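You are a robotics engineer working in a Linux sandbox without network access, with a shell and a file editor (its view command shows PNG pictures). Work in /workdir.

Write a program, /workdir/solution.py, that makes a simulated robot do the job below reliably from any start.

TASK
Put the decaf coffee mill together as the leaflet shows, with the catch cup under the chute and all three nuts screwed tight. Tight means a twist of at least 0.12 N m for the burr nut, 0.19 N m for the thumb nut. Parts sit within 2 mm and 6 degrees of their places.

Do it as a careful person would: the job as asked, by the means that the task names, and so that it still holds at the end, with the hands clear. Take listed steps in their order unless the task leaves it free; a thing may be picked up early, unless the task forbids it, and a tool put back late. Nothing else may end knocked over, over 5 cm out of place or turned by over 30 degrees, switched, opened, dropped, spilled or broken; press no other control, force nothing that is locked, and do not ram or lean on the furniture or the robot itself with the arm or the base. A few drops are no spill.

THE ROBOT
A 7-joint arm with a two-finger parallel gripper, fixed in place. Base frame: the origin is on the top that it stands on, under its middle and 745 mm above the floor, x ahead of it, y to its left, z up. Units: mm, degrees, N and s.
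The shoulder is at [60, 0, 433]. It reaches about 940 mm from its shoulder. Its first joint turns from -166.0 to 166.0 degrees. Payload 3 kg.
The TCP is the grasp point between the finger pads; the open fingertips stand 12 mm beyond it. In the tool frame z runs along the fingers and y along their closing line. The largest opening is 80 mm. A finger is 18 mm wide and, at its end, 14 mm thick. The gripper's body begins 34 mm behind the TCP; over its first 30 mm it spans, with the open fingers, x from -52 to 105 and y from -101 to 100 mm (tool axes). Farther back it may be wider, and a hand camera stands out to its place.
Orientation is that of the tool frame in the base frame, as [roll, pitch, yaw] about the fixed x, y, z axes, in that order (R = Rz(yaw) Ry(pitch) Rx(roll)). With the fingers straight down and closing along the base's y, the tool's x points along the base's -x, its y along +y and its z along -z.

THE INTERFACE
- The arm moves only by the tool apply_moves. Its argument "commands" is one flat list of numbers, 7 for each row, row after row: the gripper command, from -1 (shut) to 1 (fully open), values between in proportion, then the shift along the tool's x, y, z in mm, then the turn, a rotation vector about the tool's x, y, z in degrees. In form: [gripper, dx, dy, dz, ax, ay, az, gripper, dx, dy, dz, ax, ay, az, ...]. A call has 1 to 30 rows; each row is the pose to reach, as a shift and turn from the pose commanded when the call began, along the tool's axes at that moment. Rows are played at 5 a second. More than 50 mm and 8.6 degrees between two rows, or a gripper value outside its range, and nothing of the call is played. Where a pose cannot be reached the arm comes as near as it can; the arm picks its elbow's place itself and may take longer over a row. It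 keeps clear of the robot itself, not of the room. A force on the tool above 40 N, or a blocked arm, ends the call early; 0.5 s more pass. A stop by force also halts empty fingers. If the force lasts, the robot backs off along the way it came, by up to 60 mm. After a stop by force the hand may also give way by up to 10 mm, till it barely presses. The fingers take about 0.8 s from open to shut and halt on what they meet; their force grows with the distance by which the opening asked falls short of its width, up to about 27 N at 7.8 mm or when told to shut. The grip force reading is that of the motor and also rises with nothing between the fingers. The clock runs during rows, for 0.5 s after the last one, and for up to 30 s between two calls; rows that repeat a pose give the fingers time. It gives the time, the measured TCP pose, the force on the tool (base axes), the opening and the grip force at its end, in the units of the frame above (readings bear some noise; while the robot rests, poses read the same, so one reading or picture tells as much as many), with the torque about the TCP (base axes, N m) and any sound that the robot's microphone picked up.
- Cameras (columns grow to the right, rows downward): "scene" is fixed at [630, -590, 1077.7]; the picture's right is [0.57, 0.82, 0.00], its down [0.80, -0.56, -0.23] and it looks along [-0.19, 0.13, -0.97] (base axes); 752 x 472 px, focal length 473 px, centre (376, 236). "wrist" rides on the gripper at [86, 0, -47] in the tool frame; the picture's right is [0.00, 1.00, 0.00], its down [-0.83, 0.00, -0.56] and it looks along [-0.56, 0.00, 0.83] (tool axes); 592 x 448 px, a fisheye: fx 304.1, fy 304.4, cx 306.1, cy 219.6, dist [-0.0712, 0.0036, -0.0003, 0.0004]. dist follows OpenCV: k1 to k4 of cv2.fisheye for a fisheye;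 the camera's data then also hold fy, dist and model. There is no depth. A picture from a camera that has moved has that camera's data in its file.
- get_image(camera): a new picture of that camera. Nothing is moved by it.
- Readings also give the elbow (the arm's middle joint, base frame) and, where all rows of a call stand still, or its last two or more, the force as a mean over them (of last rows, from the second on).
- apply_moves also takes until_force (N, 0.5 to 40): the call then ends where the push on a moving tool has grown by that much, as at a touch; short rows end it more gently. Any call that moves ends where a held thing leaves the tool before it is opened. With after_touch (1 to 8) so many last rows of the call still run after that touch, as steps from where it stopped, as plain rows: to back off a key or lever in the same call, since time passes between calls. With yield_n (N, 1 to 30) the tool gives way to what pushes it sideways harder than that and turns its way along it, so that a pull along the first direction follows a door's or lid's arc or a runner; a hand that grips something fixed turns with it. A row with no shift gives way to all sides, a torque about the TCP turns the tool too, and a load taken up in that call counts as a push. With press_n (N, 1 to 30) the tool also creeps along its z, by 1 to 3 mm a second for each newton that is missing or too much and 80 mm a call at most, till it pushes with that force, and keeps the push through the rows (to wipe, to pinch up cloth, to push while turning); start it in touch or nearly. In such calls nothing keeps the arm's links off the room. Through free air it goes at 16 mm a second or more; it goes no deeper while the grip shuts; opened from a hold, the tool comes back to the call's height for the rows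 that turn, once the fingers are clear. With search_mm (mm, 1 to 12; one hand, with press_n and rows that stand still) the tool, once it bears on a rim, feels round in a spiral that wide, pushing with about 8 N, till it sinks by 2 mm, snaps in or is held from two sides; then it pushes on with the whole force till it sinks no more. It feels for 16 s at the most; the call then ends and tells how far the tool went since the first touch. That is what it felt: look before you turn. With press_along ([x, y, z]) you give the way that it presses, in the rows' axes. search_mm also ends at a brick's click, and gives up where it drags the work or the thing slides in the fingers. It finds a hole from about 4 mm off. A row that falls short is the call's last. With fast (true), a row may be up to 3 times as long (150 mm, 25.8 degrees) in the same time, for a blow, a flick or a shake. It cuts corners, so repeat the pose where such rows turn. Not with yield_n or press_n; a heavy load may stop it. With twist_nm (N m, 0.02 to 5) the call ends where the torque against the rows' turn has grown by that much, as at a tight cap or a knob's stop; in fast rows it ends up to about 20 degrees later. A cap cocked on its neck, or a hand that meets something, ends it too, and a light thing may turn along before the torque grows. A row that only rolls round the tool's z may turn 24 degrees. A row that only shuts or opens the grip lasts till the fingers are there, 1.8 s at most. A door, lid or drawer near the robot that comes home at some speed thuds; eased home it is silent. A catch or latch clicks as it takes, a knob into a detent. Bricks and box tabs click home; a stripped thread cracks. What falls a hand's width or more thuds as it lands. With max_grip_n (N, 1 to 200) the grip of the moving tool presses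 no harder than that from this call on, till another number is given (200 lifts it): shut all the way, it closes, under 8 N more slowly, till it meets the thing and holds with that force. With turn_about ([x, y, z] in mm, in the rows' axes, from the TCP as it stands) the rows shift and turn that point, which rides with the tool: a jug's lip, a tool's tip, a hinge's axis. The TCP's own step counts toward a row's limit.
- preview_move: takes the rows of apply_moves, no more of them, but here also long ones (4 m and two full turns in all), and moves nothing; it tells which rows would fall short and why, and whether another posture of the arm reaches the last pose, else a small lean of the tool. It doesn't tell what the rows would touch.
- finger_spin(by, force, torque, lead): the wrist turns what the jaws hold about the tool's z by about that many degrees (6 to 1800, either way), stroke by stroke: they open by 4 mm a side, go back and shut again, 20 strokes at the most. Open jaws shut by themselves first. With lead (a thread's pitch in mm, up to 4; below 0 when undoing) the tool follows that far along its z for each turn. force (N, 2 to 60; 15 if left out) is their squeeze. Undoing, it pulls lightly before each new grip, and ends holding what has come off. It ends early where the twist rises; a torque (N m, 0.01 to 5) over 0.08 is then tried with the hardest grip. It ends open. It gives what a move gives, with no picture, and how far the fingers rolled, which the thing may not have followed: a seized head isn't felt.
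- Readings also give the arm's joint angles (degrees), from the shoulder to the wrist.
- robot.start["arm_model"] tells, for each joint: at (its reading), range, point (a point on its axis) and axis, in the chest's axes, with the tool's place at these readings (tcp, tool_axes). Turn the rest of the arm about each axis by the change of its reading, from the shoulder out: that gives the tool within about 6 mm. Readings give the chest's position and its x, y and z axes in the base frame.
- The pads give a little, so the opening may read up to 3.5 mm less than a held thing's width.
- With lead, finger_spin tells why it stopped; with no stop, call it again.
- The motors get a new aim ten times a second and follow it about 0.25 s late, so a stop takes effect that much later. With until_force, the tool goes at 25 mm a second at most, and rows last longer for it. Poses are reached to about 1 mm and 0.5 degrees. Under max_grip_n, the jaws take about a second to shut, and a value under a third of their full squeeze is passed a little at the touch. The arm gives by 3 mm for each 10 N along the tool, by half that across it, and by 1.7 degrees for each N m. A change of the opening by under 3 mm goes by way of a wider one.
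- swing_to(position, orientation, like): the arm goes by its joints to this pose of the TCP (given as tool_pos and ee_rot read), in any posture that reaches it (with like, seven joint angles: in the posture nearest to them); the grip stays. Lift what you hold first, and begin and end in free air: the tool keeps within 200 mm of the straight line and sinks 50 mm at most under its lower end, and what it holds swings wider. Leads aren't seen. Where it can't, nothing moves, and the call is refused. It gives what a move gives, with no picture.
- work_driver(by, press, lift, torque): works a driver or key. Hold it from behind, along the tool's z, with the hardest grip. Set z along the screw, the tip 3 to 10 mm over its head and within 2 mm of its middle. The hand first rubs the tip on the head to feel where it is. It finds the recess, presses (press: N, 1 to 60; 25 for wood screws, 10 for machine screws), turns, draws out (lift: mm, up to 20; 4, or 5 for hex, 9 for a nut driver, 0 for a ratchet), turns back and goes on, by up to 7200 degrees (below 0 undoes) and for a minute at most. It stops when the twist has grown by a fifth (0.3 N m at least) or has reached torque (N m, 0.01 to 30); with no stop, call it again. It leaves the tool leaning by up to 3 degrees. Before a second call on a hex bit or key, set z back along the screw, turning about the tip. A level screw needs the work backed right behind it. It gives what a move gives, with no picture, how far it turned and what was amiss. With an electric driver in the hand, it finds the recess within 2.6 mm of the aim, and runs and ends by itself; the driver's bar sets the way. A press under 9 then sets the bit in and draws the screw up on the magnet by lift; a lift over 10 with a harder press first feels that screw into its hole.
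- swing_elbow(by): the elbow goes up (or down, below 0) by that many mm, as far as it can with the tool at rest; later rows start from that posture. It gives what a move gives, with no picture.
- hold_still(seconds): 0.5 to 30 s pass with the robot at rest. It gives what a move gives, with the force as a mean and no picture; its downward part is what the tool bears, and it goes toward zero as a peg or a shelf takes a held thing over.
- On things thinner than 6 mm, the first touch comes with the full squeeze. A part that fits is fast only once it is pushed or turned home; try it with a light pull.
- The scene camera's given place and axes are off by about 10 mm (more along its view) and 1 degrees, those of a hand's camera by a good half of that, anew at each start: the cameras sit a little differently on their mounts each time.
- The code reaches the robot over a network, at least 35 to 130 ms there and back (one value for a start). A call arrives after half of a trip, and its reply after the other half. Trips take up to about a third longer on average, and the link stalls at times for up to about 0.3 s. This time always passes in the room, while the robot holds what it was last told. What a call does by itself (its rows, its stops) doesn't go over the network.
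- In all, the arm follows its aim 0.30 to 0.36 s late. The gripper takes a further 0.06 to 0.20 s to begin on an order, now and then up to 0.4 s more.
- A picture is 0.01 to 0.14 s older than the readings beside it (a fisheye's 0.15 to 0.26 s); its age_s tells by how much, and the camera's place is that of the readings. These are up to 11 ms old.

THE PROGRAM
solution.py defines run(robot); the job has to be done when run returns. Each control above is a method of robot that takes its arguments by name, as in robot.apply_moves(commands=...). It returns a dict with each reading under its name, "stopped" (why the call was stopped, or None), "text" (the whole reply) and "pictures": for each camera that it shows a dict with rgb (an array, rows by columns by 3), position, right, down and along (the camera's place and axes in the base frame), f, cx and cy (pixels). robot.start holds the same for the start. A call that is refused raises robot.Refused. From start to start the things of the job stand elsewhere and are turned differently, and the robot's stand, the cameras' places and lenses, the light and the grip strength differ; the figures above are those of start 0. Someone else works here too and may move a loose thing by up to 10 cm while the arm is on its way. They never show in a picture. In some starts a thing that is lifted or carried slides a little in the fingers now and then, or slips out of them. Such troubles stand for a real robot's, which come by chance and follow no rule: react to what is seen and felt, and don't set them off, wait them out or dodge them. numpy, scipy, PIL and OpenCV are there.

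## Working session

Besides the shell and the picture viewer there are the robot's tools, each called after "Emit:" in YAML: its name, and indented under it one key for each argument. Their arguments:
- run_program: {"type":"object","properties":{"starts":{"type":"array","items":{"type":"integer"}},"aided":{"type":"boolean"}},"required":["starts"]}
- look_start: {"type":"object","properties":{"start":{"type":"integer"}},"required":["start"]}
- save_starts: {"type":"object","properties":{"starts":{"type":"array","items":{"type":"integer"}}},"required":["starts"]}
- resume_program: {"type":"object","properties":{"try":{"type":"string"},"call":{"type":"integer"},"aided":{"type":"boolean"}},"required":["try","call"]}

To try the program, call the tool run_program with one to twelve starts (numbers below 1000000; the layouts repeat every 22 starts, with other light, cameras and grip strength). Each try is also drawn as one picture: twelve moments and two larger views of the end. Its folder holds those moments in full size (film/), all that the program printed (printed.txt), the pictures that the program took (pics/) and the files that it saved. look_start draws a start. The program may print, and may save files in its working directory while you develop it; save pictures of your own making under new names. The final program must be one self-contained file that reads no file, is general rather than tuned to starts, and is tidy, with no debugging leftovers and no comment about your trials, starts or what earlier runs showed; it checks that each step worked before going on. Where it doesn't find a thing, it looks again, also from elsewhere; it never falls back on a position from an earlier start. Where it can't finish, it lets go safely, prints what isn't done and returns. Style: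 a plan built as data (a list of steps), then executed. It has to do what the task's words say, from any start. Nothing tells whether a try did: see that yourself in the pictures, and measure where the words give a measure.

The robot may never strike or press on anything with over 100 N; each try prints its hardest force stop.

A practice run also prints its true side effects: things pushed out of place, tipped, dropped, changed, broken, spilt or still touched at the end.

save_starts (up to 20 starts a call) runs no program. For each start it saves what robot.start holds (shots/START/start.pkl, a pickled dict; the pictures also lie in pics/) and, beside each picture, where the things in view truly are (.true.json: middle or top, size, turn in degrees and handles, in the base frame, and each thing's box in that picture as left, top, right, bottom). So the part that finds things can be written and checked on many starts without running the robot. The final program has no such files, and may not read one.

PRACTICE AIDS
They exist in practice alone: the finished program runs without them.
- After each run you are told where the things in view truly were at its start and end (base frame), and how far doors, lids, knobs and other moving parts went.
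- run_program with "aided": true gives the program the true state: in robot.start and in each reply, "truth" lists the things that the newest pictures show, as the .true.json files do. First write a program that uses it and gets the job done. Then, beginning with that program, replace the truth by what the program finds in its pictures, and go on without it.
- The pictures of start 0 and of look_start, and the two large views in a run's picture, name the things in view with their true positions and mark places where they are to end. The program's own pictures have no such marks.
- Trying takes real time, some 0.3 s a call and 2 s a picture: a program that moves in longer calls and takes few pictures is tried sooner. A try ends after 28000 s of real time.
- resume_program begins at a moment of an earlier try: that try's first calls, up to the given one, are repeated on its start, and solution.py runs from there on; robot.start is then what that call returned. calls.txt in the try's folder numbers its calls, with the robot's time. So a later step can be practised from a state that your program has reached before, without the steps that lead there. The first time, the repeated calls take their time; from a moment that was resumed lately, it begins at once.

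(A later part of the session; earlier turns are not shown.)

```bash
cd /workdir && cat src/c_parts.py src/d_sight.py
```

```text
@dataclass
class Band:
    """Where the pads can hold a part: how wide it is there, and between which heights."""
    width: float
    low: float
    high: float
    spins: tuple = (0,)      # the hand's turns about the part's z
    shifts: tuple = (0,)     # and its shifts along the part's x


@dataclass(eq=False)
class Kind:
    """A kind of part. Its frame has the origin in the middle of its underside, and z up."""
    name: str
    solids: list
    bands: list              # the best one first
    balance: float           # the height of its centre of mass
    warm: bool = False       # brass, wood or red, as against steel or black
    clarity: float = 0.71    # the share of its outline that shows as edges in plain sight
    period: int = 0          # the turn about z after which it looks the same; 0 if it is round
    keyed: bool = False      # whether that turn matters at its place
    reversible: bool = False
    extras: tuple = ()       # solids that the fingers keep out of, but that have no outline

    def __post_init__(self):
        self.skin = skin(self.solids, 4)
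        self.hull = self.skin[ConvexHull(self.skin).vertices]
        self.hull = self.hull if len(self.hull) > 8 else skin(self.solids, 7)
        self.height = self.skin[:, 2].max()
        self.middle = self.height / 2 * Z
        self.reach = norm(self.skin - self.middle).max()
        ups = heading(np.arange(181))[:, [1, 2, 0]]
        self.poise = np.max((self.balance * Z - self.skin) @ ups.T, axis=0)
        self.rests = sorted({self.comes_to_rest(tilt) for tilt in range(0, 181, 15)})

    def comes_to_rest(self, tilt):
        """The tilt at which it ends when it is let go at the given one on level ground."""
        tilt = int(round(tilt))
        while True:
            near = np.arange(max(tilt - 3, 0), min(tilt + 4, 181))
            lowest = int(near[self.poise[near].argmin()])
            if lowest == tilt:
                return tilt
            tilt = lowest


def lathe(*profile):
    return [Round(profile)]


CUP = Kind("catch cup", lathe((0, 0), (26.1, 0), (26.1, 62), (24.6, 62), (24.6, 2), (0, 2)), [Band(52, 0, 62)], 26)
SWEEPER = Kind("sweeper wheel", lathe((4.6, 0), (21, 0), (21, 3.5), (9, 3.5), (9, 15.7), (4.6, 15.7)),
               [Band(18, 8, 16), Band(42, 0, 3.5)], 4.5, warm=True, extras=(tube(9, 20.5, 3, 8),))
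CONE = Kind("cone burr", lathe((4.5, 0), (14.8, 0), (14.8, 6.5), (9.4, 20), (4.5, 20)), [Band(29.6, 0, 6.5)], 8.5)
BURR_NUT = Kind("burr nut", lathe((4.5, 0), (11, 0), (11, 12.8), (8, 15.9), (0, 15.9), (0, 15.4), (4.5, 15.4)),
                [Band(22, 0, 12.8)], 8, clarity=0.64)
CHAMBER = Kind("burr chamber",
               [tube(24.2, 29, 0, 31.9), Prism([(-64, 3), (-27, 3), (-27, 22), (-54, 18), (-64, 10)], 9.5)],
               [Band(58, 0, 32, spins=tuple(range(0, 360, 15)))], 14.5, period=360, keyed=True)
RING = Kind("ring burr", lathe((17.5, 0), (22.6, 0), (22.6, 8), (27, 8), (27, 21.9), (16.8, 21.9)),
            [Band(54, 8, 22)], 12.5)
SPRING = Kind("spring", [Coil(6.5, 0.9, 46, 10)], [Band(14.8, 0, 46)], 23, clarity=0.42, period=360, reversible=True)
PLATE = Kind("bridge plate",
             [Box((-58, -28, 0), (58, 28, 7.8), holes=[(0, 0, 18), (-POST_X, 0, 4.8), (POST_X, 0, 4.8)])],
             [Band(56, 0, 8, shifts=(0, 14, -14, 30, -30, 46, -46)),
              Band(42.4, 0, 8, spins=(90,), shifts=(36.8, -36.8))],
             4, warm=True, clarity=0.8, period=180, keyed=True, reversible=True)
THUMB_NUT = Kind("thumb nut", lathe((4.6, 0), (7.6, 0), (7.6, 4), (12.85, 4), (12.85, 14), (4.6, 14)),
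                 [Band(25.7, 4, 14)], 8.3, warm=True, clarity=0.75)
HOPPER = Kind("hopper", lathe((0, 0), (17, 0), (17, 6.7), (20.8, 6.7), (20.8, 22.2), (30, 42.6), (30, 78.9),
                              (27.5, 78.9), (0, 1)), [Band(60, 43, 79), Band(41.6, 7, 22)], 40, clarity=0.62)
LID = Kind("hopper lid", lathe((0, 0), (26, 0), (26, 7), (30, 7), (30, 11), (28.6, 12.9), (8.8, 12.9), (8.8, 29.1),
                               (6.8, 31), (0, 31)), [Band(17.6, 13, 29), Band(60, 7, 11)], 8.7, warm=True)
STOCK = [CUP, SWEEPER, CONE, BURR_NUT, CHAMBER, RING, SPRING, SPRING, PLATE, THUMB_NUT, THUMB_NUT, HOPPER, LID]


# ---------------------------------------------------------------------------------------------
# Pictures, and fitting models to them
# ---------------------------------------------------------------------------------------------

def sample(image, pixels):
    """The image between its pixels."""
    flat = np.clip(pixels.reshape(len(pixels), -1, 2), -9999, 9999).astype(np.float32)
    values = cv2.remap(image, flat, None, cv2.INTER_LINEAR)
    return values.reshape(pixels.shape[:-1] + image.shape[2:])


def redness(rgb):
    return np.log((rgb[..., 0] + 4.0) / (rgb[..., 2] + 4.0))


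class View:
    """A picture with its camera. `mount` corrects the place that the robot gives for the camera."""

    BINS = 8

    def __init__(self, picture, mount=np.eye(4), opening=80):
        self.rgb = np.ascontiguousarray(picture["rgb"], np.uint8)
        self.size = np.array(self.rgb.shape[1::-1])
        axes = np.array([picture["right"], picture["down"], picture["along"]], float).T
        self.given = pose(picture["position"], Rotation.from_matrix(axes).as_matrix())
        self.focal = np.array([picture["f"], picture.get("fy", picture["f"])])
        self.centre = np.array([picture["cx"], picture["cy"]])
        self.bend = np.r_[picture["dist"][::-1], 1] if "dist" in picture else None
        self.tool = self.given @ inverse(HAND_CAMERA)
        self.opening = opening
        self.edge_maps = {}
        self.remount(mount)
        self.cast = np.percentile(redness(self.rgb[self.free > 0][::50]), 70)

    def remount(self, mount):
        self.frame = self.given @ mount
        self.eye = self.frame[:3, 3]
        on_hand = self.bend is not None
        self.free = self.uncovered([Body(fingers(self.opening) + HAND_BODY[:1], self.tool)] * on_hand)

    def uncovered(self, bodies):
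        """A mask of the pixels within the lens's circle that the bodies leave free."""
        grid = np.mgrid[1.5:self.size[1]:4, 1.5:self.size[0]:4][::-1].transpose(1, 2, 0)
        free = norm(grid - self.centre) < 0.97 * self.focal[0]
        far = self.eye + 2000 * self.rays(grid)
        for body in bodies:
            free[free] = ~body.hides(self.eye, far[free])
        free = cv2.resize(free.astype(np.uint8), tuple(self.size), interpolation=cv2.INTER_NEAREST)
        return cv2.erode(free, np.ones((9, 9)), borderValue=0)

    def project(self, points, frame=None):
        local = into(self.frame if frame is None else frame, points)
        if self.bend is None:
            scale = 1 / np.maximum(local[..., 2], 1e-3)
        else:
            across = np.maximum(norm(local[..., :2]), 1e-9)
            theta = np.minimum(np.arctan2(across, local[..., 2]), 1.5)
            scale = theta * np.polyval(self.bend, theta * theta) / across
        return local[..., :2] * scale[..., None] * self.focal + self.centre

    def rays(self, pixels):
        flat = (pixels - self.centre) / self.focal
        out = np.maximum(norm(flat), 1e-9)
        theta = np.arctan(out)
        for _ in range(0 if self.bend is None else 8):
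            theta = out / np.polyval(self.bend, theta * theta)
        local = np.concatenate([flat * (np.sin(theta) / out)[..., None], np.cos(theta)[..., None]], -1)
        return local @ self.frame[:3, :3].T

    def index(self, pixels):
        column, row = np.moveaxis(np.clip(pixels + 0.5, 0, self.size - 1).astype(np.int32), -1, 0)
        return row, column

    def shows(self, points, screens=()):
        """Which points are in the picture, hidden neither by the hand nor by the screening bodies."""
        seen = self.free[self.index(self.project(points))] > 0
        for body in screens:
            seen[seen] = ~body.hides(self.eye, points[seen])
        return seen

    def tint(self, points):
        """How much redder than blue the points look, rid of the camera's cast."""
        return redness(self.rgb[self.index(self.project(points))]) - self.cast

    def warm(self, points):
        return self.tint(points) > 0.14

    def grain(self, point):
        """The size of a pixel at that point."""
        return norm(point - self.eye) / self.focal[0]

    def trace(self, body, spacing, screens=()):
        """A body's visible outline: its points, their pixels and the normals in the picture."""
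        step = spacing * self.grain(body.middle)
        points, along = outline(body.solids, into(body.frame, self.eye), step)
        points, along = carry(body.frame, points), along @ body.frame[:3, :3].T
        seen = self.shows(points, screens)
        points, along = points[seen], along[seen]
        pixels = self.project(points)
        return points, pixels, unit(self.project(points + 0.1 * along) - pixels)[:, ::-1] * (1, -1)

    def edge_map(self, slack):
        """For each direction, how clearly an edge runs within `slack` pixels, from 0 to 255."""
        if slack not in self.edge_maps:
            image = cv2.GaussianBlur(self.rgb.astype(np.float32), (0, 0), 0.7)
            dx, dy = (cv2.Scharr(image, -1, *order) / 32 for order in ((1, 0), (0, 1)))
            level = 1.5 + cv2.blur(image.mean(axis=2), (5, 5)) / 40
            strongest = np.sqrt(np.sum(dx * dx + dy * dy, axis=2)) + 1e-3
            crisp = np.clip(strongest / cv2.dilate(strongest, np.ones((3, 3))), 0, 1) ** 4
            excess = np.maximum(strongest - 0.5 * cv2.blur(np.minimum(strongest, 3 * level), (9, 9)), 0)
            clear = crisp * excess ** 2 / (excess ** 2 + level ** 2)
            maps = []
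            for way in heading(180 * np.arange(self.BINS) / self.BINS).astype(np.float32):
                agree = np.clip(norm(dx * way[0] + dy * way[1]) / strongest / 0.97, 0, 1) ** 8
                wide = cv2.dilate(255 * clear * agree, np.ones((2 * slack + 1,) * 2))
                maps.append(cv2.GaussianBlur(wide, (0, 0), 0.4 + 0.4 * slack).astype(np.uint8))
            self.edge_maps[slack] = np.array(maps)
        return self.edge_maps[slack]

    def evidence(self, pixels, normals, slack):
        bins = np.round(bearing(normals.T) * self.BINS / 180).astype(int) % self.BINS
        return self.edge_map(slack)[(bins, *self.index(pixels))].sum(axis=-1) / 255

    def edge_votes(self, body, shifts, slack, spacing, screens=()):
        """The edge evidence summed along the body's outline for each shift, and the most possible."""
        points, pixels, normals = self.trace(body, spacing, screens)
        if body.reach < 0.3 * norm(body.middle - self.eye):
            moved = self.project(body.middle + shifts) - self.project(body.middle)
            pixels = pixels.astype(np.float32) + moved[:, None].astype(np.float32)
        else:
            pixels = self.project(points + shifts[:, None])
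        return self.evidence(pixels, normals, slack), len(points)

    def nearest_edges(self, pixels, normals, span):
        """How far along each normal the likeliest edge lies, and a weight for how clear it is."""
        steps = np.arange(-span - 1, span + 1.01, 0.5)
        line = pixels[:, None] + steps[:, None] * normals[:, None]
        side = (normals[:, ::-1] * (1, -1))[:, None]
        profile = np.mean([sample(self.rgb, line + k * side) for k in (-1.2, 0, 1.2)], axis=0)
        profile = ndimage.gaussian_filter1d(profile, 0.8, axis=1, mode="nearest")
        slope = norm(profile[:, 2:] - profile[:, :-2])
        peak = (slope[:, 1:-1] >= slope[:, 2:]) & (slope[:, 1:-1] > slope[:, :-2])
        merit = peak * np.sqrt(slope[:, 1:-1]) * np.exp(-0.5 * (steps[2:-2] / (0.6 * span)) ** 2)
        best, rows = merit.argmax(axis=1), np.arange(len(pixels))
        before, top, after = (slope[rows, best + k] for k in range(3))
        shift = np.clip(0.25 * (before - after) / np.minimum(before - 2 * top + after, -1e-6), -0.5, 0.5)
        level = 1.5 + profile.mean(axis=(1, 2)) / 40
        return steps[best + 2] + shift, peak.any(axis=1) * np.clip((top / level - 0.6) / 1.5, 0, 1)


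class Body:
    """Solids at a pose in the base frame."""

    def __init__(self, solids, frame=np.eye(4)):
        self.solids, self.frame = solids, frame
        self.middles = carry(self.frame, [solid.middle for solid in self.solids])
        self.reaches = np.array([solid.reach for solid in self.solids])
        self.middle = self.middles[0]
        self.reach = np.max(norm(self.middles - self.middle) + self.reaches)

    def hides(self, eye, points):
        rays, toward = unit(points - eye), self.middles - eye
        miss = np.sum(toward ** 2, axis=1) - np.maximum(rays @ toward.T, 0) ** 2
        near = [solid for solid, met in zip(self.solids, (miss < self.reaches ** 2).any(axis=0)) if met]
        if not near:
            return np.zeros(len(points), bool)
        return hidden(near, into(self.frame, eye), into(self.frame, points))

    def clearance(self, points, radii, enough):
        """The least gap between the body and the balls, or `enough` if that is less."""
        low, high = points.min(axis=0), points.max(axis=0)
        apart = norm(self.middles - np.clip(self.middles, low, high)) - self.reaches - radii.max()
        for k in np.flatnonzero(apart < enough):
            near = norm(points - self.middles[k]) - radii < self.reaches[k] + enough
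            if near.any():
                gaps = self.solids[k].distance(into(self.frame, points[near])) - radii[near]
                enough = min(enough, gaps.min())
        return enough


def edge_score(views, body, shifts=np.zeros((1, 3)), slack=1, spacing=3, screens=()):
    """The share of the body's outline that the pictures show as edges, for each shift."""
    votes, most = zip(*[view.edge_votes(body, shifts, slack, spacing, screens) for view in views])
    return np.sum(votes, axis=0) / (sum(most) + 30 / spacing)


def edge_equations(view, body, span, screens=(), spacing=2.5, search=0):
    """For the outline's points: how many pixels each lies off its edge, how that changes as the
    point moves, and its weight. The outline as a whole may first move by `search` pixels."""
    points, pixels, normals = view.trace(body, spacing, screens)
    if not len(points):
        return points, points, np.zeros(0), np.zeros(0)
    slopes = np.stack([np.sum((view.project(points + 0.01 * axis) - pixels) * normals, axis=1)
                       for axis in (X, Y, Z)], axis=1) / 0.01
    moves = lattice(around(search, 1.5), around(search, 1.5)).reshape(-1, 2)
    move = moves[view.evidence(pixels + moves[:, None], normals, 2).argmax()] if search else moves[0]
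    misses, weights = view.nearest_edges(pixels + move, normals, span)
    return points, slopes, misses + normals @ move, weights


def motion_terms(frame, points, slopes):
    """The same slopes for a shift and a turn (degrees) in the axes of a frame."""
    slopes = slopes @ frame[:3, :3]
    return np.hstack([slopes, np.radians(np.cross(into(frame, points), slopes))])


def robust_step(terms, misses, weights, scale, stiffness, strain=0):
    """The step that cancels the misses, with no regard to outliers, held back by springs."""
    step = np.zeros(terms.shape[1])
    for widen in (3, 2, 1.5, 1, 1, 1):
        trust = weights / (1 + ((misses - terms @ step) / (widen * scale)) ** 2) ** 2
        step = np.linalg.solve(terms.T @ (terms * trust[:, None]) + np.diag(stiffness),
                               terms.T @ (trust * misses) - stiffness * strain)
    return step


def level_shift(view, body, screens):
    """The level shift that puts the body's outline on the picture's edges."""
    shift = np.zeros(3)
    for span in (4, 3, 2, 1.5):
        _, slopes, misses, weights = edge_equations(view, Body(body.solids, pose(shift) @ body.frame), span, screens)
        shift[:2] += robust_step(slopes[:, :2], misses, weights, 0.25 * span, np.array([30, 30]), shift[:2])
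    return shift


def calibrate(views, mill, mount):
    """Fits the mill's pose and the hand camera's mount together."""
    for span, search in ((6, 18), (5, 12), (4, 6), (3, 3), (2, 0), (2, 0), (1.5, 0), (1.5, 0)):
        rows = []
        for view, solids in itertools.product(views, (MILL, BOARD)):
            screens = [Body(MILL, mill), Body(ROBOT_PLATE)] if solids is BOARD else []
            points, slopes, misses, weights = edge_equations(view, Body(solids, mill), span, screens, 4, search)
            rows.append((np.hstack([motion_terms(mill, points, slopes)[:, [0, 1, 5]],
                                    -motion_terms(view.frame, points, slopes)]), misses, weights))
        terms, misses, weights = map(np.concatenate, zip(*rows))
        step = robust_step(terms, misses, weights, 0.25 * span, np.array([1, 1, 5, 5, 5, 5, 50, 50, 50]))
        mill, mount = mill @ pose((*step[:2], 0)) @ turn(Z, step[2]), mount @ nudge(step[3:])
        for view in views:
            view.remount(mount)
    return mill, mount


def find_board(views):
    """The pose of the blue board's middle, up to a half turn; None if too little of it shows."""
    cell, half = 5, 1100
    ground = lattice(np.arange(-half, half + 1, cell), np.arange(-half, half + 1, cell), [BOARD_TOP])[:, :, 0]
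    blue, seen = np.zeros((2, *ground.shape[:2]), np.float32)
    for view in views:
        weight = view.shows(ground) / view.grain(ground) ** 3
        blue += weight * (view.tint(ground) < -0.35)
        seen += weight
    evidence = np.where(seen > 0, np.minimum(2 * blue / (seen + 1e-9), 1) - 0.3, 0).astype(np.float32)
    length, depth = (2 * BOARD_HALF[:2] / cell).astype(int) | 1
    best, frame = 0.3, None
    for yaw in np.arange(0, 180, 1.0):
        at = (carry(turn(Z, yaw), ground)[..., 1::-1] + half) / cell
        score = cv2.blur(sample(evidence, at), (depth, length))
        if score.max() > best:
            best, frame = score.max(), turn(Z, yaw) @ pose(ground.reshape(-1, 3)[score.argmax()] * (1, 1, 0))
    return frame


def best_standing(views, solids, frame, xs, ys, yaws, slack, spacing):
    """The score and pose at which the solids match best, among shifts and turns on the table."""
    shifts = lattice(xs, ys, [0]).reshape(-1, 3) @ frame[:3, :3].T
    found = []
    for yaw in yaws:
        scores = edge_score(views, Body(solids, frame @ turn(Z, yaw)), shifts, slack, spacing)
        found.append((scores.max(), pose(shifts[scores.argmax()]) @ frame @ turn(Z, yaw)))
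    return max(found, key=lambda entry: entry[0])


def find_mill(views, board):
    """The mill's rough pose on the board."""
    tries = [best_standing(views, MILL, board @ turn(Z, half_turn) @ pose(-BOARD_MIDDLE),
                           around(24, 4), around(24, 4), (-2, 0, 2), 3, 6) for half_turn in (0, 180)]
    return max(tries, key=lambda entry: entry[0])[1]


def find_leaflet(views, mill):
    """The score and pose of the leaflet that stands behind the board."""
    tries = [best_standing(views, LEAFLET, mill @ pose((x, 290, 0)), around(60, 10), around(130, 8),
                           around(30, 2), 3, 14) for x in around(480, 120)]
    tries = [best_standing(views, LEAFLET, frame, around(12, 2), around(12, 2), around(3, 0.5), 1, 8)
             for _, frame in tries]
    return max(tries, key=lambda entry: entry[0])


def find_table(views, mill):
    """The table's top, whose front edge runs along the board."""
    rim = [Box((-500, 0, -1), (500, 1, 0))]
    edge = best_standing(views, rim, mill @ pose((0, -310, 0)), [0], around(80, 1), [0], 1, 8)[1]
    return Body([Box((-900, 0, -30), (900, 800, 0))], edge)
```

```bash
cd /workdir && cat src/e_find.py src/f_arm.py
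```

```text
# ---------------------------------------------------------------------------------------------
# Finding the parts
# ---------------------------------------------------------------------------------------------

SURE, LIKELY, FAINT = 0.85, 0.7, 0.3         # scores of a match; a part in plain sight has about 1


class Part(Body):
    """A part at a pose, with how well the pictures bear that out."""

    def __init__(self, kind, frame, score=0.0):
        super().__init__(kind.solids, frame)
        self.kind, self.score = kind, score
        self.tilt = angle_between(frame[:3, 2], Z)

    def moved(self, motion):
        """After a shift and a turn about its middle, both along the base's axes."""
        return Part(self.kind, pose(self.middle) @ motion @ pose(-self.middle) @ self.frame, self.score)

    def turned(self, motion):
        """After a turn about its middle, along its own axes."""
        return Part(self.kind, self.frame @ pose(self.kind.middle) @ motion @ pose(-self.kind.middle), self.score)

    def rests_level(self):
        """Whether it lies as it would on level ground."""
        return min(abs(self.tilt - rest) for rest in self.kind.rests) < 1

    def gap_to(self, bodies):
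        return clearance(bodies, self.frame, self.kind.skin, 0, 30)

    def rated(self, views, screens=()):
        score = edge_score(views, self, screens=screens)[0]
        points = carry(self.frame, self.kind.skin[::3])
        warm = np.concatenate([view.warm(points[view.shows(points, screens)]) for view in views])
        agrees = (warm.sum() > 0.4 * len(warm)) == self.kind.warm
        return Part(self.kind, self.frame, score / self.kind.clarity * (1 if agrees else 0.6))

    def fitted(self, views, spans=(4, 3, 2, 2, 1.5), screens=(), stiffness=(1, 1, 1, 0.1, 0.1, 0.1), axes=np.eye(3)):
        """Moved so that its outline lies on the pictures' edges. The stiffness holds it back in
        each shift and turn along the axes."""
        part, strain, stiffness = self, np.zeros(6), np.array(stiffness)
        for span in spans:
            equations = [edge_equations(view, part, span, screens) for view in views]
            points, slopes, misses, weights = map(np.concatenate, zip(*equations))
            terms = motion_terms(pose(part.middle, axes), points, slopes)
            step = robust_step(terms, misses, weights, 0.25 * span, stiffness, 0.2 * strain)
            part, strain = part.moved(nudge(np.r_[axes @ step[:3], axes @ step[3:]])), strain + step
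        return part.rated(views, screens)


class Spot:
    """A place where a part may lie, with the pictures that show it best and the ground under it."""

    HALF = 150

    def __init__(self, place, views, bodies, count=5):
        self.place, self.bodies, self.views = place, bodies, []
        merits = {view: view.grain(place) ** -2 for view in views if view.shows(place[None], bodies)[0]}
        while merits and len(self.views) < count:
            best = max(merits, key=merits.get)
            self.views.append(best)
            merits = {view: merit * min(0.3 + angle_between(view.eye - place, best.eye - place) / 40, 1)
                      for view, merit in merits.items() if view is not best}
        patch = place + lattice(around(15, 3), around(15, 3), [0]).reshape(-1, 3)
        self.warmth = np.sum([view.warm(patch).mean() / len(self.views) for view in self.views])
        cells = lattice(around(self.HALF, 2), around(self.HALF, 2), [0])[:, :, 0] + place * (1, 1, 0)
        sky = place + 1e4 * Z
        self.ground = np.zeros(cells.shape[:2], np.float32)
        for body in bodies:
            for solid, middle in zip(body.solids, body.middles):
                if solid not in PEGS and middle[2] < place[2] + 5 and norm(middle - place) < solid.reach + 80:
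                    share = solid.hit(into(body.frame, sky), (cells.reshape(-1, 3) - sky) @ body.frame[:3, :3])
                    heights = (1 - share.reshape(self.ground.shape)) * sky[2]
                    self.ground = np.maximum(self.ground, np.where(heights < place[2] + 15, heights, 0))

    def may_hold(self, kind):
        return bool(self.views) and (self.warmth > 0.12 if kind.warm else self.warmth < 0.4)

    def ground_under(self, points):
        cell = np.clip((points[..., :2] - self.place[:2] + self.HALF + 1) / 2, 0, self.HALF).astype(int)
        return self.ground[cell[..., 0], cell[..., 1]]

    def slid(self, part, radius, slack):
        """The part at the place on the ground, within the radius, where it matches best."""
        grain = np.mean([view.grain(self.place) for view in self.views])
        steps = around(radius, (1 + slack) * grain)
        shifts = lattice(steps, steps, [0]).reshape(-1, 3)
        shifts = shifts[norm(shifts) <= radius + 1]
        hull = carry(part.frame, part.kind.hull)
        hull = hull[hull[:, 2] < hull[:, 2].min() + 14]
        shifts[:, 2] = np.max(self.ground_under(hull + shifts[:, None]) - hull[:, 2], axis=1)
        scores = edge_score(self.views[:4], part, shifts, slack, max(3, 0.18 * part.kind.reach / grain))
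        return Part(part.kind, pose(shifts[scores.argmax()]) @ part.frame, scores.max())

    def spun(self, part, radius):
        """The part at the turn about its own axis at which it matches best."""
        step = 7.5 if part.kind.keyed else 45
        flips = [0] if part.kind.reversible else [0, 180]
        tries = [self.slid(part.turned(turn(X, flip) @ turn(Z, spin)), radius, 2 if part.kind.keyed else 0)
                 for spin in np.arange(0, part.kind.period, step) for flip in flips]
        return best_of(tries) or part

    def search(self, kind, tilts, radius):
        """The best match for a part of that kind at one of the tilts."""
        step = tilt_step(kind)
        upright = Part(kind, pose(self.place - kind.middle))
        if kind.keyed:
            upright, radius = self.spun(upright, radius), 25
            upright = upright.turned(turn(Y, 180)) if upright.tilt > 90 else upright
        tries = [self.slid(upright.moved(turn(heading(way), tilt)), radius, 3)
                 for tilt in tilts for way in 360 * spaced(360 * np.sin(np.radians(tilt)), step)]
        tries = sorted(tries, key=lambda part: -part.score)[:6]
        tries = [self.spun(part, 4).fitted(self.views, (6, 4, 3), self.bodies) for part in tries]
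        return best_of([self.settled(part) for part in sorted(tries, key=lambda part: -part.score)[:2]])

    def settled(self, part):
        """Fitted closely. A part that lies nearly as it would on level ground is taken to lie so."""
        if part.kind.reversible and part.tilt > 90:
            part = part.turned(turn(X, 180))
        part = self.judged(part.fitted(self.views, screens=self.bodies))
        rest = min(part.kind.rests, key=lambda tilt: abs(tilt - part.tilt))
        level = part.moved(turn(unit(np.cross(Z, part.frame[:3, 2])), rest - part.tilt))
        if abs(rest - part.tilt) < 10 and abs(self.hover(level)) < 3:
            level = level.moved(pose(-self.hover(level) * Z))
            level = self.judged(level.fitted(self.views, (2, 1.5, 1.5), self.bodies, (1, 1, 1e7, 1e7, 1e7, 0.1)))
            part = level if level.score > part.score - 0.03 else part
        return part

    def judged(self, part):
        """With less of a score if it floats, or is sunk into something."""
        fault = max(abs(self.hover(part)), -part.gap_to(self.bodies))
        return Part(part.kind, part.frame, part.score * np.interp(fault, (1.8, 4), (1, 0.7)))

    def hover(self, part):
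        """How high the part is over the ground."""
        hull = carry(part.frame, part.kind.hull)
        ground = np.min([self.ground_under(hull + side) for side in 2 * heading(np.arange(45, 360, 90))], axis=0)
        return np.min(hull[:, 2] - ground)


def best_of(parts):
    return max(parts, key=lambda part: part.score, default=None)


def tilt_step(kind):
    return np.clip(500 / kind.solids[0].reach, 12, 22)


def likely_tilts(kind, tier):
    """Upright, then as it may rest on level ground, then leaning, then anyhow."""
    rests = [tilt for tilt in kind.rests[1:] if tilt <= 90 or not kind.reversible]
    anyhow = np.arange(0, 90 if kind.reversible else 180, tilt_step(kind))
    return ([0], rests + list(anyhow[1:3]), anyhow[3:])[tier]


def raised_places(views, mill, area, table, outlined, covered):
    """Places within the area (low and high corner in the mill's frame) at which the pictures agree
    on edges above the ground that no known body accounts for. The clearest come first."""
    cell = 2
    grid = carry(mill, lattice(*[np.arange(area[0][k], area[1][k], cell) for k in (0, 1)], [0])[:, :, 0])
    size = grid.shape[1::-1]
    coarse = cv2.resize(grid, None, fx=0.2, fy=0.2, interpolation=cv2.INTER_AREA)
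    layers = []
    for view in views:
        known = view.uncovered([table])
        for body in outlined + [table]:
            known[view.index(view.trace(body, 1)[1])] = 1
        free = view.free * view.uncovered(covered) * (1 - cv2.dilate(known, np.ones((9, 9))))
        weight = np.minimum((view.eye[2] / norm(coarse - view.eye) / view.grain(coarse)) ** 2, 1.5)
        layers.append((view, cv2.resize(weight, size)[..., None].astype(np.float32),
                       np.dstack([view.edge_map(1).max(axis=0) / 255 * free, free]).astype(np.float32)))
    relief, height = np.zeros((2, *grid.shape[:2]))
    for z in np.arange(area[0][2], area[1][2], cell):
        sums = sum(weight * sample(image, cv2.resize(view.project(coarse + z * Z).astype(np.float32), size))
                   for view, weight, image in layers)
        score = sums[..., 0] / (sums[..., 1] + 0.6) - 0.3
        better = score > relief
        points = grid[better] + z * Z
        better[better] = np.min([solid.distance(into(body.frame, points))
                                 for body in outlined for solid in body.solids], axis=0) > 4
        relief[better], height[better] = score[better], z
    relief = np.minimum(relief, 2 * ndimage.median_filter(relief, 9, mode="constant"))
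    smooth, height = (cv2.GaussianBlur(image, (0, 0), 8 / cell) for image in (relief, relief * height))
    peaks = (smooth == ndimage.maximum_filter(smooth, 30 // cell)) & (smooth > 0.04)
    places = grid[peaks] + (height[peaks] / smooth[peaks])[:, None] * Z
    return places[np.argsort(-smooth[peaks])]


def identify(spots, kinds, least):
    """The parts of those kinds that lie at the spots."""
    kinds, found, tries = list(kinds), [], []
    for tier in range(3):
        for spot in spots:
            if not any(covers(part, spot.place) for part in found):
                tries += [spot.search(kind, likely_tilts(kind, tier), 6 + 0.8 * kind.solids[0].reach)
                          for kind in set(kinds) if spot.may_hold(kind)]
        for part in sorted(tries, key=lambda part: (0.5 - part.score) * part.kind.clarity * part.kind.reach ** 0.5):
            enough = least if tier == 2 else max(least, SURE)
            if part.kind in kinds and part.score > enough and not any(overlap(part, other) for other in found):
                kinds.remove(part.kind)
                found.append(part)
    return found


def covers(part, place):
    """Whether the place lies within the part as seen from above."""
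    points = np.vstack([carry(part.frame, part.kind.skin * (share, share, 1)) for share in (1, 0.6, 0.2)])
    return norm((points - place)[:, :2]).min() < 6


def overlap(part, other):
    return covers(other, part.middle) or covers(part, other.middle) or part.gap_to([other]) < -2.5


def as_held(view, part, tool):
    """The held part as the picture shows it: it may have slid down, or swung between the pads."""
    level = unit(np.cross(Z, tool[:3, 1]))
    axes = np.array([level, tool[:3, 1], np.cross(level, tool[:3, 1])]).T
    shifts = np.arange(0, 14, 0.5)[:, None] * axes[:, 2]
    tries = [part.fitted([view], (2, 1.5, 1.5), (), (1e4, 300, 300, 1e5, 1e5, 30), axes)]
    for lean in around(36, 6):
        slid = Part(part.kind, tool @ turn(Y, lean) @ inverse(tool) @ part.frame)
        slid = slid.moved(pose(shifts[np.argmax(edge_score([view], slid, shifts, 2) - norm(shifts) / 200)]))
        stiffness = (100, 300, 3, 1e4, 3, 10) if lean else (1e4, 300, 3, 1e5, 1e5, 30)
        slid = slid.fitted([view], stiffness=stiffness, axes=axes)
        if not lean or angle_between(slid.frame[:3, 2], part.frame[:3, 2]) > 7:
            tries.append(Part(part.kind, slid.frame, slid.score - (0.33 if lean else 0.06)))
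    return best_of(tries)


# ---------------------------------------------------------------------------------------------
# The arm: kinematics, free space and moves
# ---------------------------------------------------------------------------------------------

class Trouble(Exception):
    """Something did not go as planned."""


class Kinematics:
    """The arm's joints as robot.start describes them. All methods take many postures at once."""

    MARGIN = np.array([4, 4, 4, 2, 4, 3, 4])         # how far the joints have to stay from their ends
    ROOM = np.array([15, 15, 15, 8, 8, 12, 18])      # and how far they like to
    FLIP = 155

    def __init__(self, start):
        model, chest = start["arm_model"], np.array(start["chest position"])
        self.at, (self.low, self.high) = np.array(model["at"]), np.array(model["range"]).T
        self.points, self.axes = np.array(model["point"]) + chest, unit(model["axis"])
        axes = Rotation.from_matrix(np.array(model["tool_axes"]).T).as_matrix()
        self.tool = pose(model["tcp"] + chest, axes)
        elbow, wrist, axis = self.points[3], self.points[4], self.axes
        balls = [(2, self.points[2] - k * axis[2], 70) for k in (0, 100)]
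        balls += [(3, elbow + k * axis[3], 68) for k in (-55, 55)]
        balls += [(4, wrist - k * axis[4], 62) for k in (384, 300, 220)]
        balls += [(4, wrist - k * axis[4] + out * axis[5], r)
                  for k, out, r in ((160, 45, 50), (80, 75, 45), (0, 75, 55))]
        balls += [(5, wrist, 58)]
        balls += [(6, carry(self.tool, (x, 0, z)), r)
                  for x, z, r in ((0, -240, 52), (0, -195, 52), (0, -145, 48), (-55, -130, 34))]
        self.ball_links, self.ball_points, self.ball_radii = map(np.array, zip(*balls))

    def links(self, joints):
        """How each link has moved from the described posture."""
        joints = np.atleast_2d(joints)
        turns = Rotation.from_rotvec(((joints - self.at)[..., None] * self.axes).reshape(-1, 3), degrees=True)
        steps = np.tile(np.eye(4), (len(joints), 7, 1, 1))
        steps[..., :3, :3] = turns.as_matrix().reshape(-1, 7, 3, 3)
        steps[..., :3, 3] = self.points - np.einsum("njab,jb->nja", steps[..., :3, :3], self.points)
        for k in range(1, 7):
            steps[:, k] = steps[:, k - 1] @ steps[:, k]
        return steps

    def tools(self, joints):
        return self.links(joints)[:, 6] @ self.tool

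    def balls(self, links):
        links = links[:, self.ball_links]
        return np.einsum("njab,jb->nja", links[..., :3, :3], self.ball_points) + links[..., :3, 3]

    def in_range(self, joints):
        return np.clip(joints, self.low + self.MARGIN, self.high - self.MARGIN)

    def seeds(self, tools, flip):
        """Rough postures for the tool poses, with the wrist straight (0) or turned over (1, -1)."""
        out = tools[:, :3, 3] - 210 * tools[:, :3, 2] - self.points[1]
        seeds = np.where(norm(out)[:, None] < 380, [0, 0, 0, 160, 0, 20, 0.0], [0, 20, 0, 115, 0, 55, 0])
        if flip:
            seeds[:] = -35 * flip, 14, 42 * flip, 149, self.FLIP * flip, -22, -150 * flip
        yaw = np.degrees(np.arctan2(tools[:, 1, 0] + tools[:, 0, 1], tools[:, 0, 0] - tools[:, 1, 1]))
        dead = (self.low[6] + self.high[6]) / 2 - 180
        seeds[:, 0] += bearing(out.T)
        seeds[:, 6] = (seeds[:, 6] + bearing(out.T) + 180 - yaw - dead) % 360 + dead
        return seeds

    def mast_terms(self, links, axes, pivots):
        """How much room the forearm lacks at the camera's mast, and how the joints change that."""
        forearm = self.ball_links == 4
        balls = self.balls(links)[:, forearm]
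        away = (balls - ROBOT_MAST.middle) * (1, 1, 0)
        lack = np.maximum(self.ball_radii[forearm] + 50 - norm(away), 0)
        relief = np.einsum("njba,nba->njb", np.cross(axes[:, :, None], balls[:, None] - pivots[:, :, None]), unit(away))
        return 0.6 * lack, 0.6 * relief * (lack[:, None] > 0) * (np.arange(7) <= 4)[:, None]

    def refine(self, tools, joints, rounds=6):
        """Postures near the given ones for the tool poses, and which of them reach their pose."""
        joints = self.in_range(np.broadcast_to(joints, (len(tools), 7)))
        easy = np.outer(self.FLIP * np.round(joints[:, 4] / 200), np.eye(7)[4])
        for ease in [1.0] * rounds + [0.0] * 5:
            links = self.links(joints)
            now = links[:, 6] @ self.tool
            twist = Rotation.from_matrix(tools[:, :3, :3] @ now[:, :3, :3].transpose(0, 2, 1)).as_rotvec()
            miss = np.hstack([tools[:, :3, 3] - now[:, :3, 3], 300 * twist])
            axes = np.einsum("njab,jb->nja", links[..., :3, :3], self.axes)
            pivots = np.einsum("njab,jb->nja", links[..., :3, :3], self.points) + links[..., :3, 3]
            lack, relief = self.mast_terms(links, axes, pivots)
            terms = np.concatenate([np.cross(axes, now[:, None, :3, 3] - pivots), 300 * axes, ease * relief], 2)
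            terms = np.radians(terms)
            cramped = joints - np.clip(joints, self.low + self.ROOM, self.high - self.ROOM)
            springs = ease * np.array([0, 0, 0.03, 0, 0.004, 0, 0])
            stops = ease * np.array([1, 1, 1, 4, 10, 1, 1]) / 20 * (cramped != 0)
            stuck = (1 - ease) * 100 * (np.minimum(joints - self.low, self.high - joints) < self.MARGIN + 1e-6)
            matrix = terms @ terms.transpose(0, 2, 1) + (springs + stops + stuck + 0.03)[..., None] * np.eye(7)
            pull = terms @ np.hstack([miss, lack])[..., None] - (springs * (joints - easy) + stops * cramped)[..., None]
            step = np.linalg.solve(matrix, pull)[..., 0]
            joints = self.in_range(joints + step / np.maximum(np.abs(step).max(axis=1) / 20, 1)[:, None])
        return joints, (norm(miss) < 0.5) & (np.abs(self.elbow_lean(joints)) < 35) & (joints[:, 3] > 36)

    def solve(self, tools):
        """Postures with the elbow up for the tool poses, and which of them reach their pose. Where
        the elbow can't bend enough, close to the shoulder, the wrist turns over."""
        tools = np.asarray(tools).reshape(-1, 4, 4)
        joints, reached = self.refine(tools, self.seeds(tools, 0), 16)
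        for flip in (1, -1):
            close = np.flatnonzero((joints[:, 3] > 165) | (np.abs(joints[:, 4]) > 100))
            if len(close):
                flipped, better = self.refine(tools[close], self.seeds(tools[close], flip), 10)
                better &= ~reached[close] | (self.strain(flipped) < self.strain(joints[close]))
                joints[close[better]], reached[close[better]] = flipped[better], True
        return joints, reached

    @staticmethod
    def elbow_lean(joints):
        return np.degrees(np.arcsin(np.prod(np.sin(np.radians(joints[..., 1:3])), axis=-1)))

    def strain(self, joints):
        """Grows as a posture nears the joints' ends, leans the elbow or twists the forearm."""
        room = np.minimum(joints - self.low, self.high - joints) / (1.3 * self.ROOM)
        room[..., 3] = np.minimum(room[..., 3], (joints[..., 3] - 30) / 20)
        return (np.sum(np.maximum(1 - room, 0) ** 2, axis=-1) + (self.elbow_lean(joints) / 25) ** 2
                + (joints[..., 4] / 130) ** 2)


@functools.cache
def hand_skin(step):
    points = skin(HAND_BODY, step)
    return points[np.min([solid.distance(points) for solid in HAND_BODY], axis=0) > -0.5]


@functools.lru_cache(maxsize=64)
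def hand_balls(opening, step):
    """The hand's surface as small balls, whose radius is the gap that it has to keep."""
    tips, body = skin(fingers(opening), step), hand_skin(1.5 * step + 3)
    return np.vstack([tips, body]), np.r_[np.full(len(tips), 0.8), np.full(len(body), 3.5)]


def lowest(frames, points):
    """For each frame, the height of the lowest of the points."""
    return (frames[:, 2, :3] @ points.T).min(axis=1) + frames[:, 2, 3]


def clearance(bodies, frames, points, radii, enough):
    """The least gap between the bodies and the balls, which are put at each of the frames."""
    frames = np.asarray(frames).reshape(-1, 4, 4)
    radii = np.tile(np.broadcast_to(radii, len(points)), len(frames))
    points = (points @ frames[:, :3, :3].transpose(0, 2, 1) + frames[:, None, :3, 3]).reshape(-1, 3)
    for body in bodies:
        enough = body.clearance(points, radii, enough)
        if enough < -5:
            break
    return enough


class Arm:
    """The robot's controls, with its latest readings and the pose that it was last told to take."""

    def __init__(self, robot):
        self.robot = robot
        self.asked, self.aim, self.bias = 80, np.eye(4), np.eye(4)
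        self.read(robot.start)

    def read(self, reply):
        axes = Rotation.from_euler("xyz", reply["ee_rot"], degrees=True).as_matrix()
        self.tool = self.bias @ pose(reply["tool_pos"], axes)
        self.joints = np.array(reply["joint angles"])
        self.opening = reply["gripper_width"]
        self.force, self.torque = np.array(reply["contact_force"]), np.array(reply["wrist_torque"])
        self.stopped, self.text = reply["stopped"] or "", reply["text"]
        if norm(offset(self.aim, self.tool)) > 2:
            self.aim = self.tool

    def call(self, control, aim, **arguments):
        try:
            reply = getattr(self.robot, control)(**arguments)
        except self.robot.Refused as refusal:
            raise Trouble(f"{control} was refused: {refusal}") from refusal
        self.aim = aim
        self.read(reply)

    def agree_with(self, view):
        """Rids the readings of the small shift by which they differ from the hand camera's place."""
        shift = pose(view.tool[:3, 3] - self.tool[:3, 3])
        self.bias, self.tool, self.aim = shift @ self.bias, shift @ self.tool, shift @ self.aim

    def play(self, steps, **options):
        rows = [[self.asked / 40 - 1, *step] for step in steps]
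        self.call("apply_moves", self.aim @ nudge(steps[-1]), commands=np.ravel(rows).tolist(), **options)

    def line(self, goal, pace=10, **options):
        """Moves the tool straight to the goal, by about `pace` mm a row."""
        way = offset(self.aim, goal)
        count = int(np.clip(np.ceil(max(norm(way[:3]) / pace, norm(way[3:]) / 5)), 1, 30))
        self.play([way * (k + 1) / count for k in range(count)], **options)

    def follow(self, poses, **options):
        self.play([offset(self.aim, tool) for tool in poses], **options)

    def rise(self, by):
        self.line(pose(by * Z) @ self.aim)

    def swing(self, goal, joints):
        angles = Rotation.from_matrix(goal[:3, :3]).as_euler("xyz", degrees=True)
        place = into(self.bias, goal[:3, 3])
        self.call("swing_to", goal, position=place.tolist(), orientation=angles.tolist(), like=joints.tolist())

    def press_down(self, force, **options):
        self.play([np.zeros(6)] * 5, press_n=force, press_along=(-self.tool[2, :3]).tolist(), **options)

    def spin(self, by, lead, torque):
        self.call("finger_spin", np.eye(4), by=by, lead=lead, torque=torque)
        self.asked = self.opening

    def grip(self, opening, force=200):
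        self.asked = float(np.clip(opening, 0, 80))
        self.play([np.zeros(6)] * 2, max_grip_n=force)

    def rest(self, seconds):
        self.call("hold_still", self.aim, seconds=seconds)

    def picture(self, camera="wrist"):
        self.rest(0.5)
        return self.robot.get_image(camera=camera)["pictures"][camera]
```

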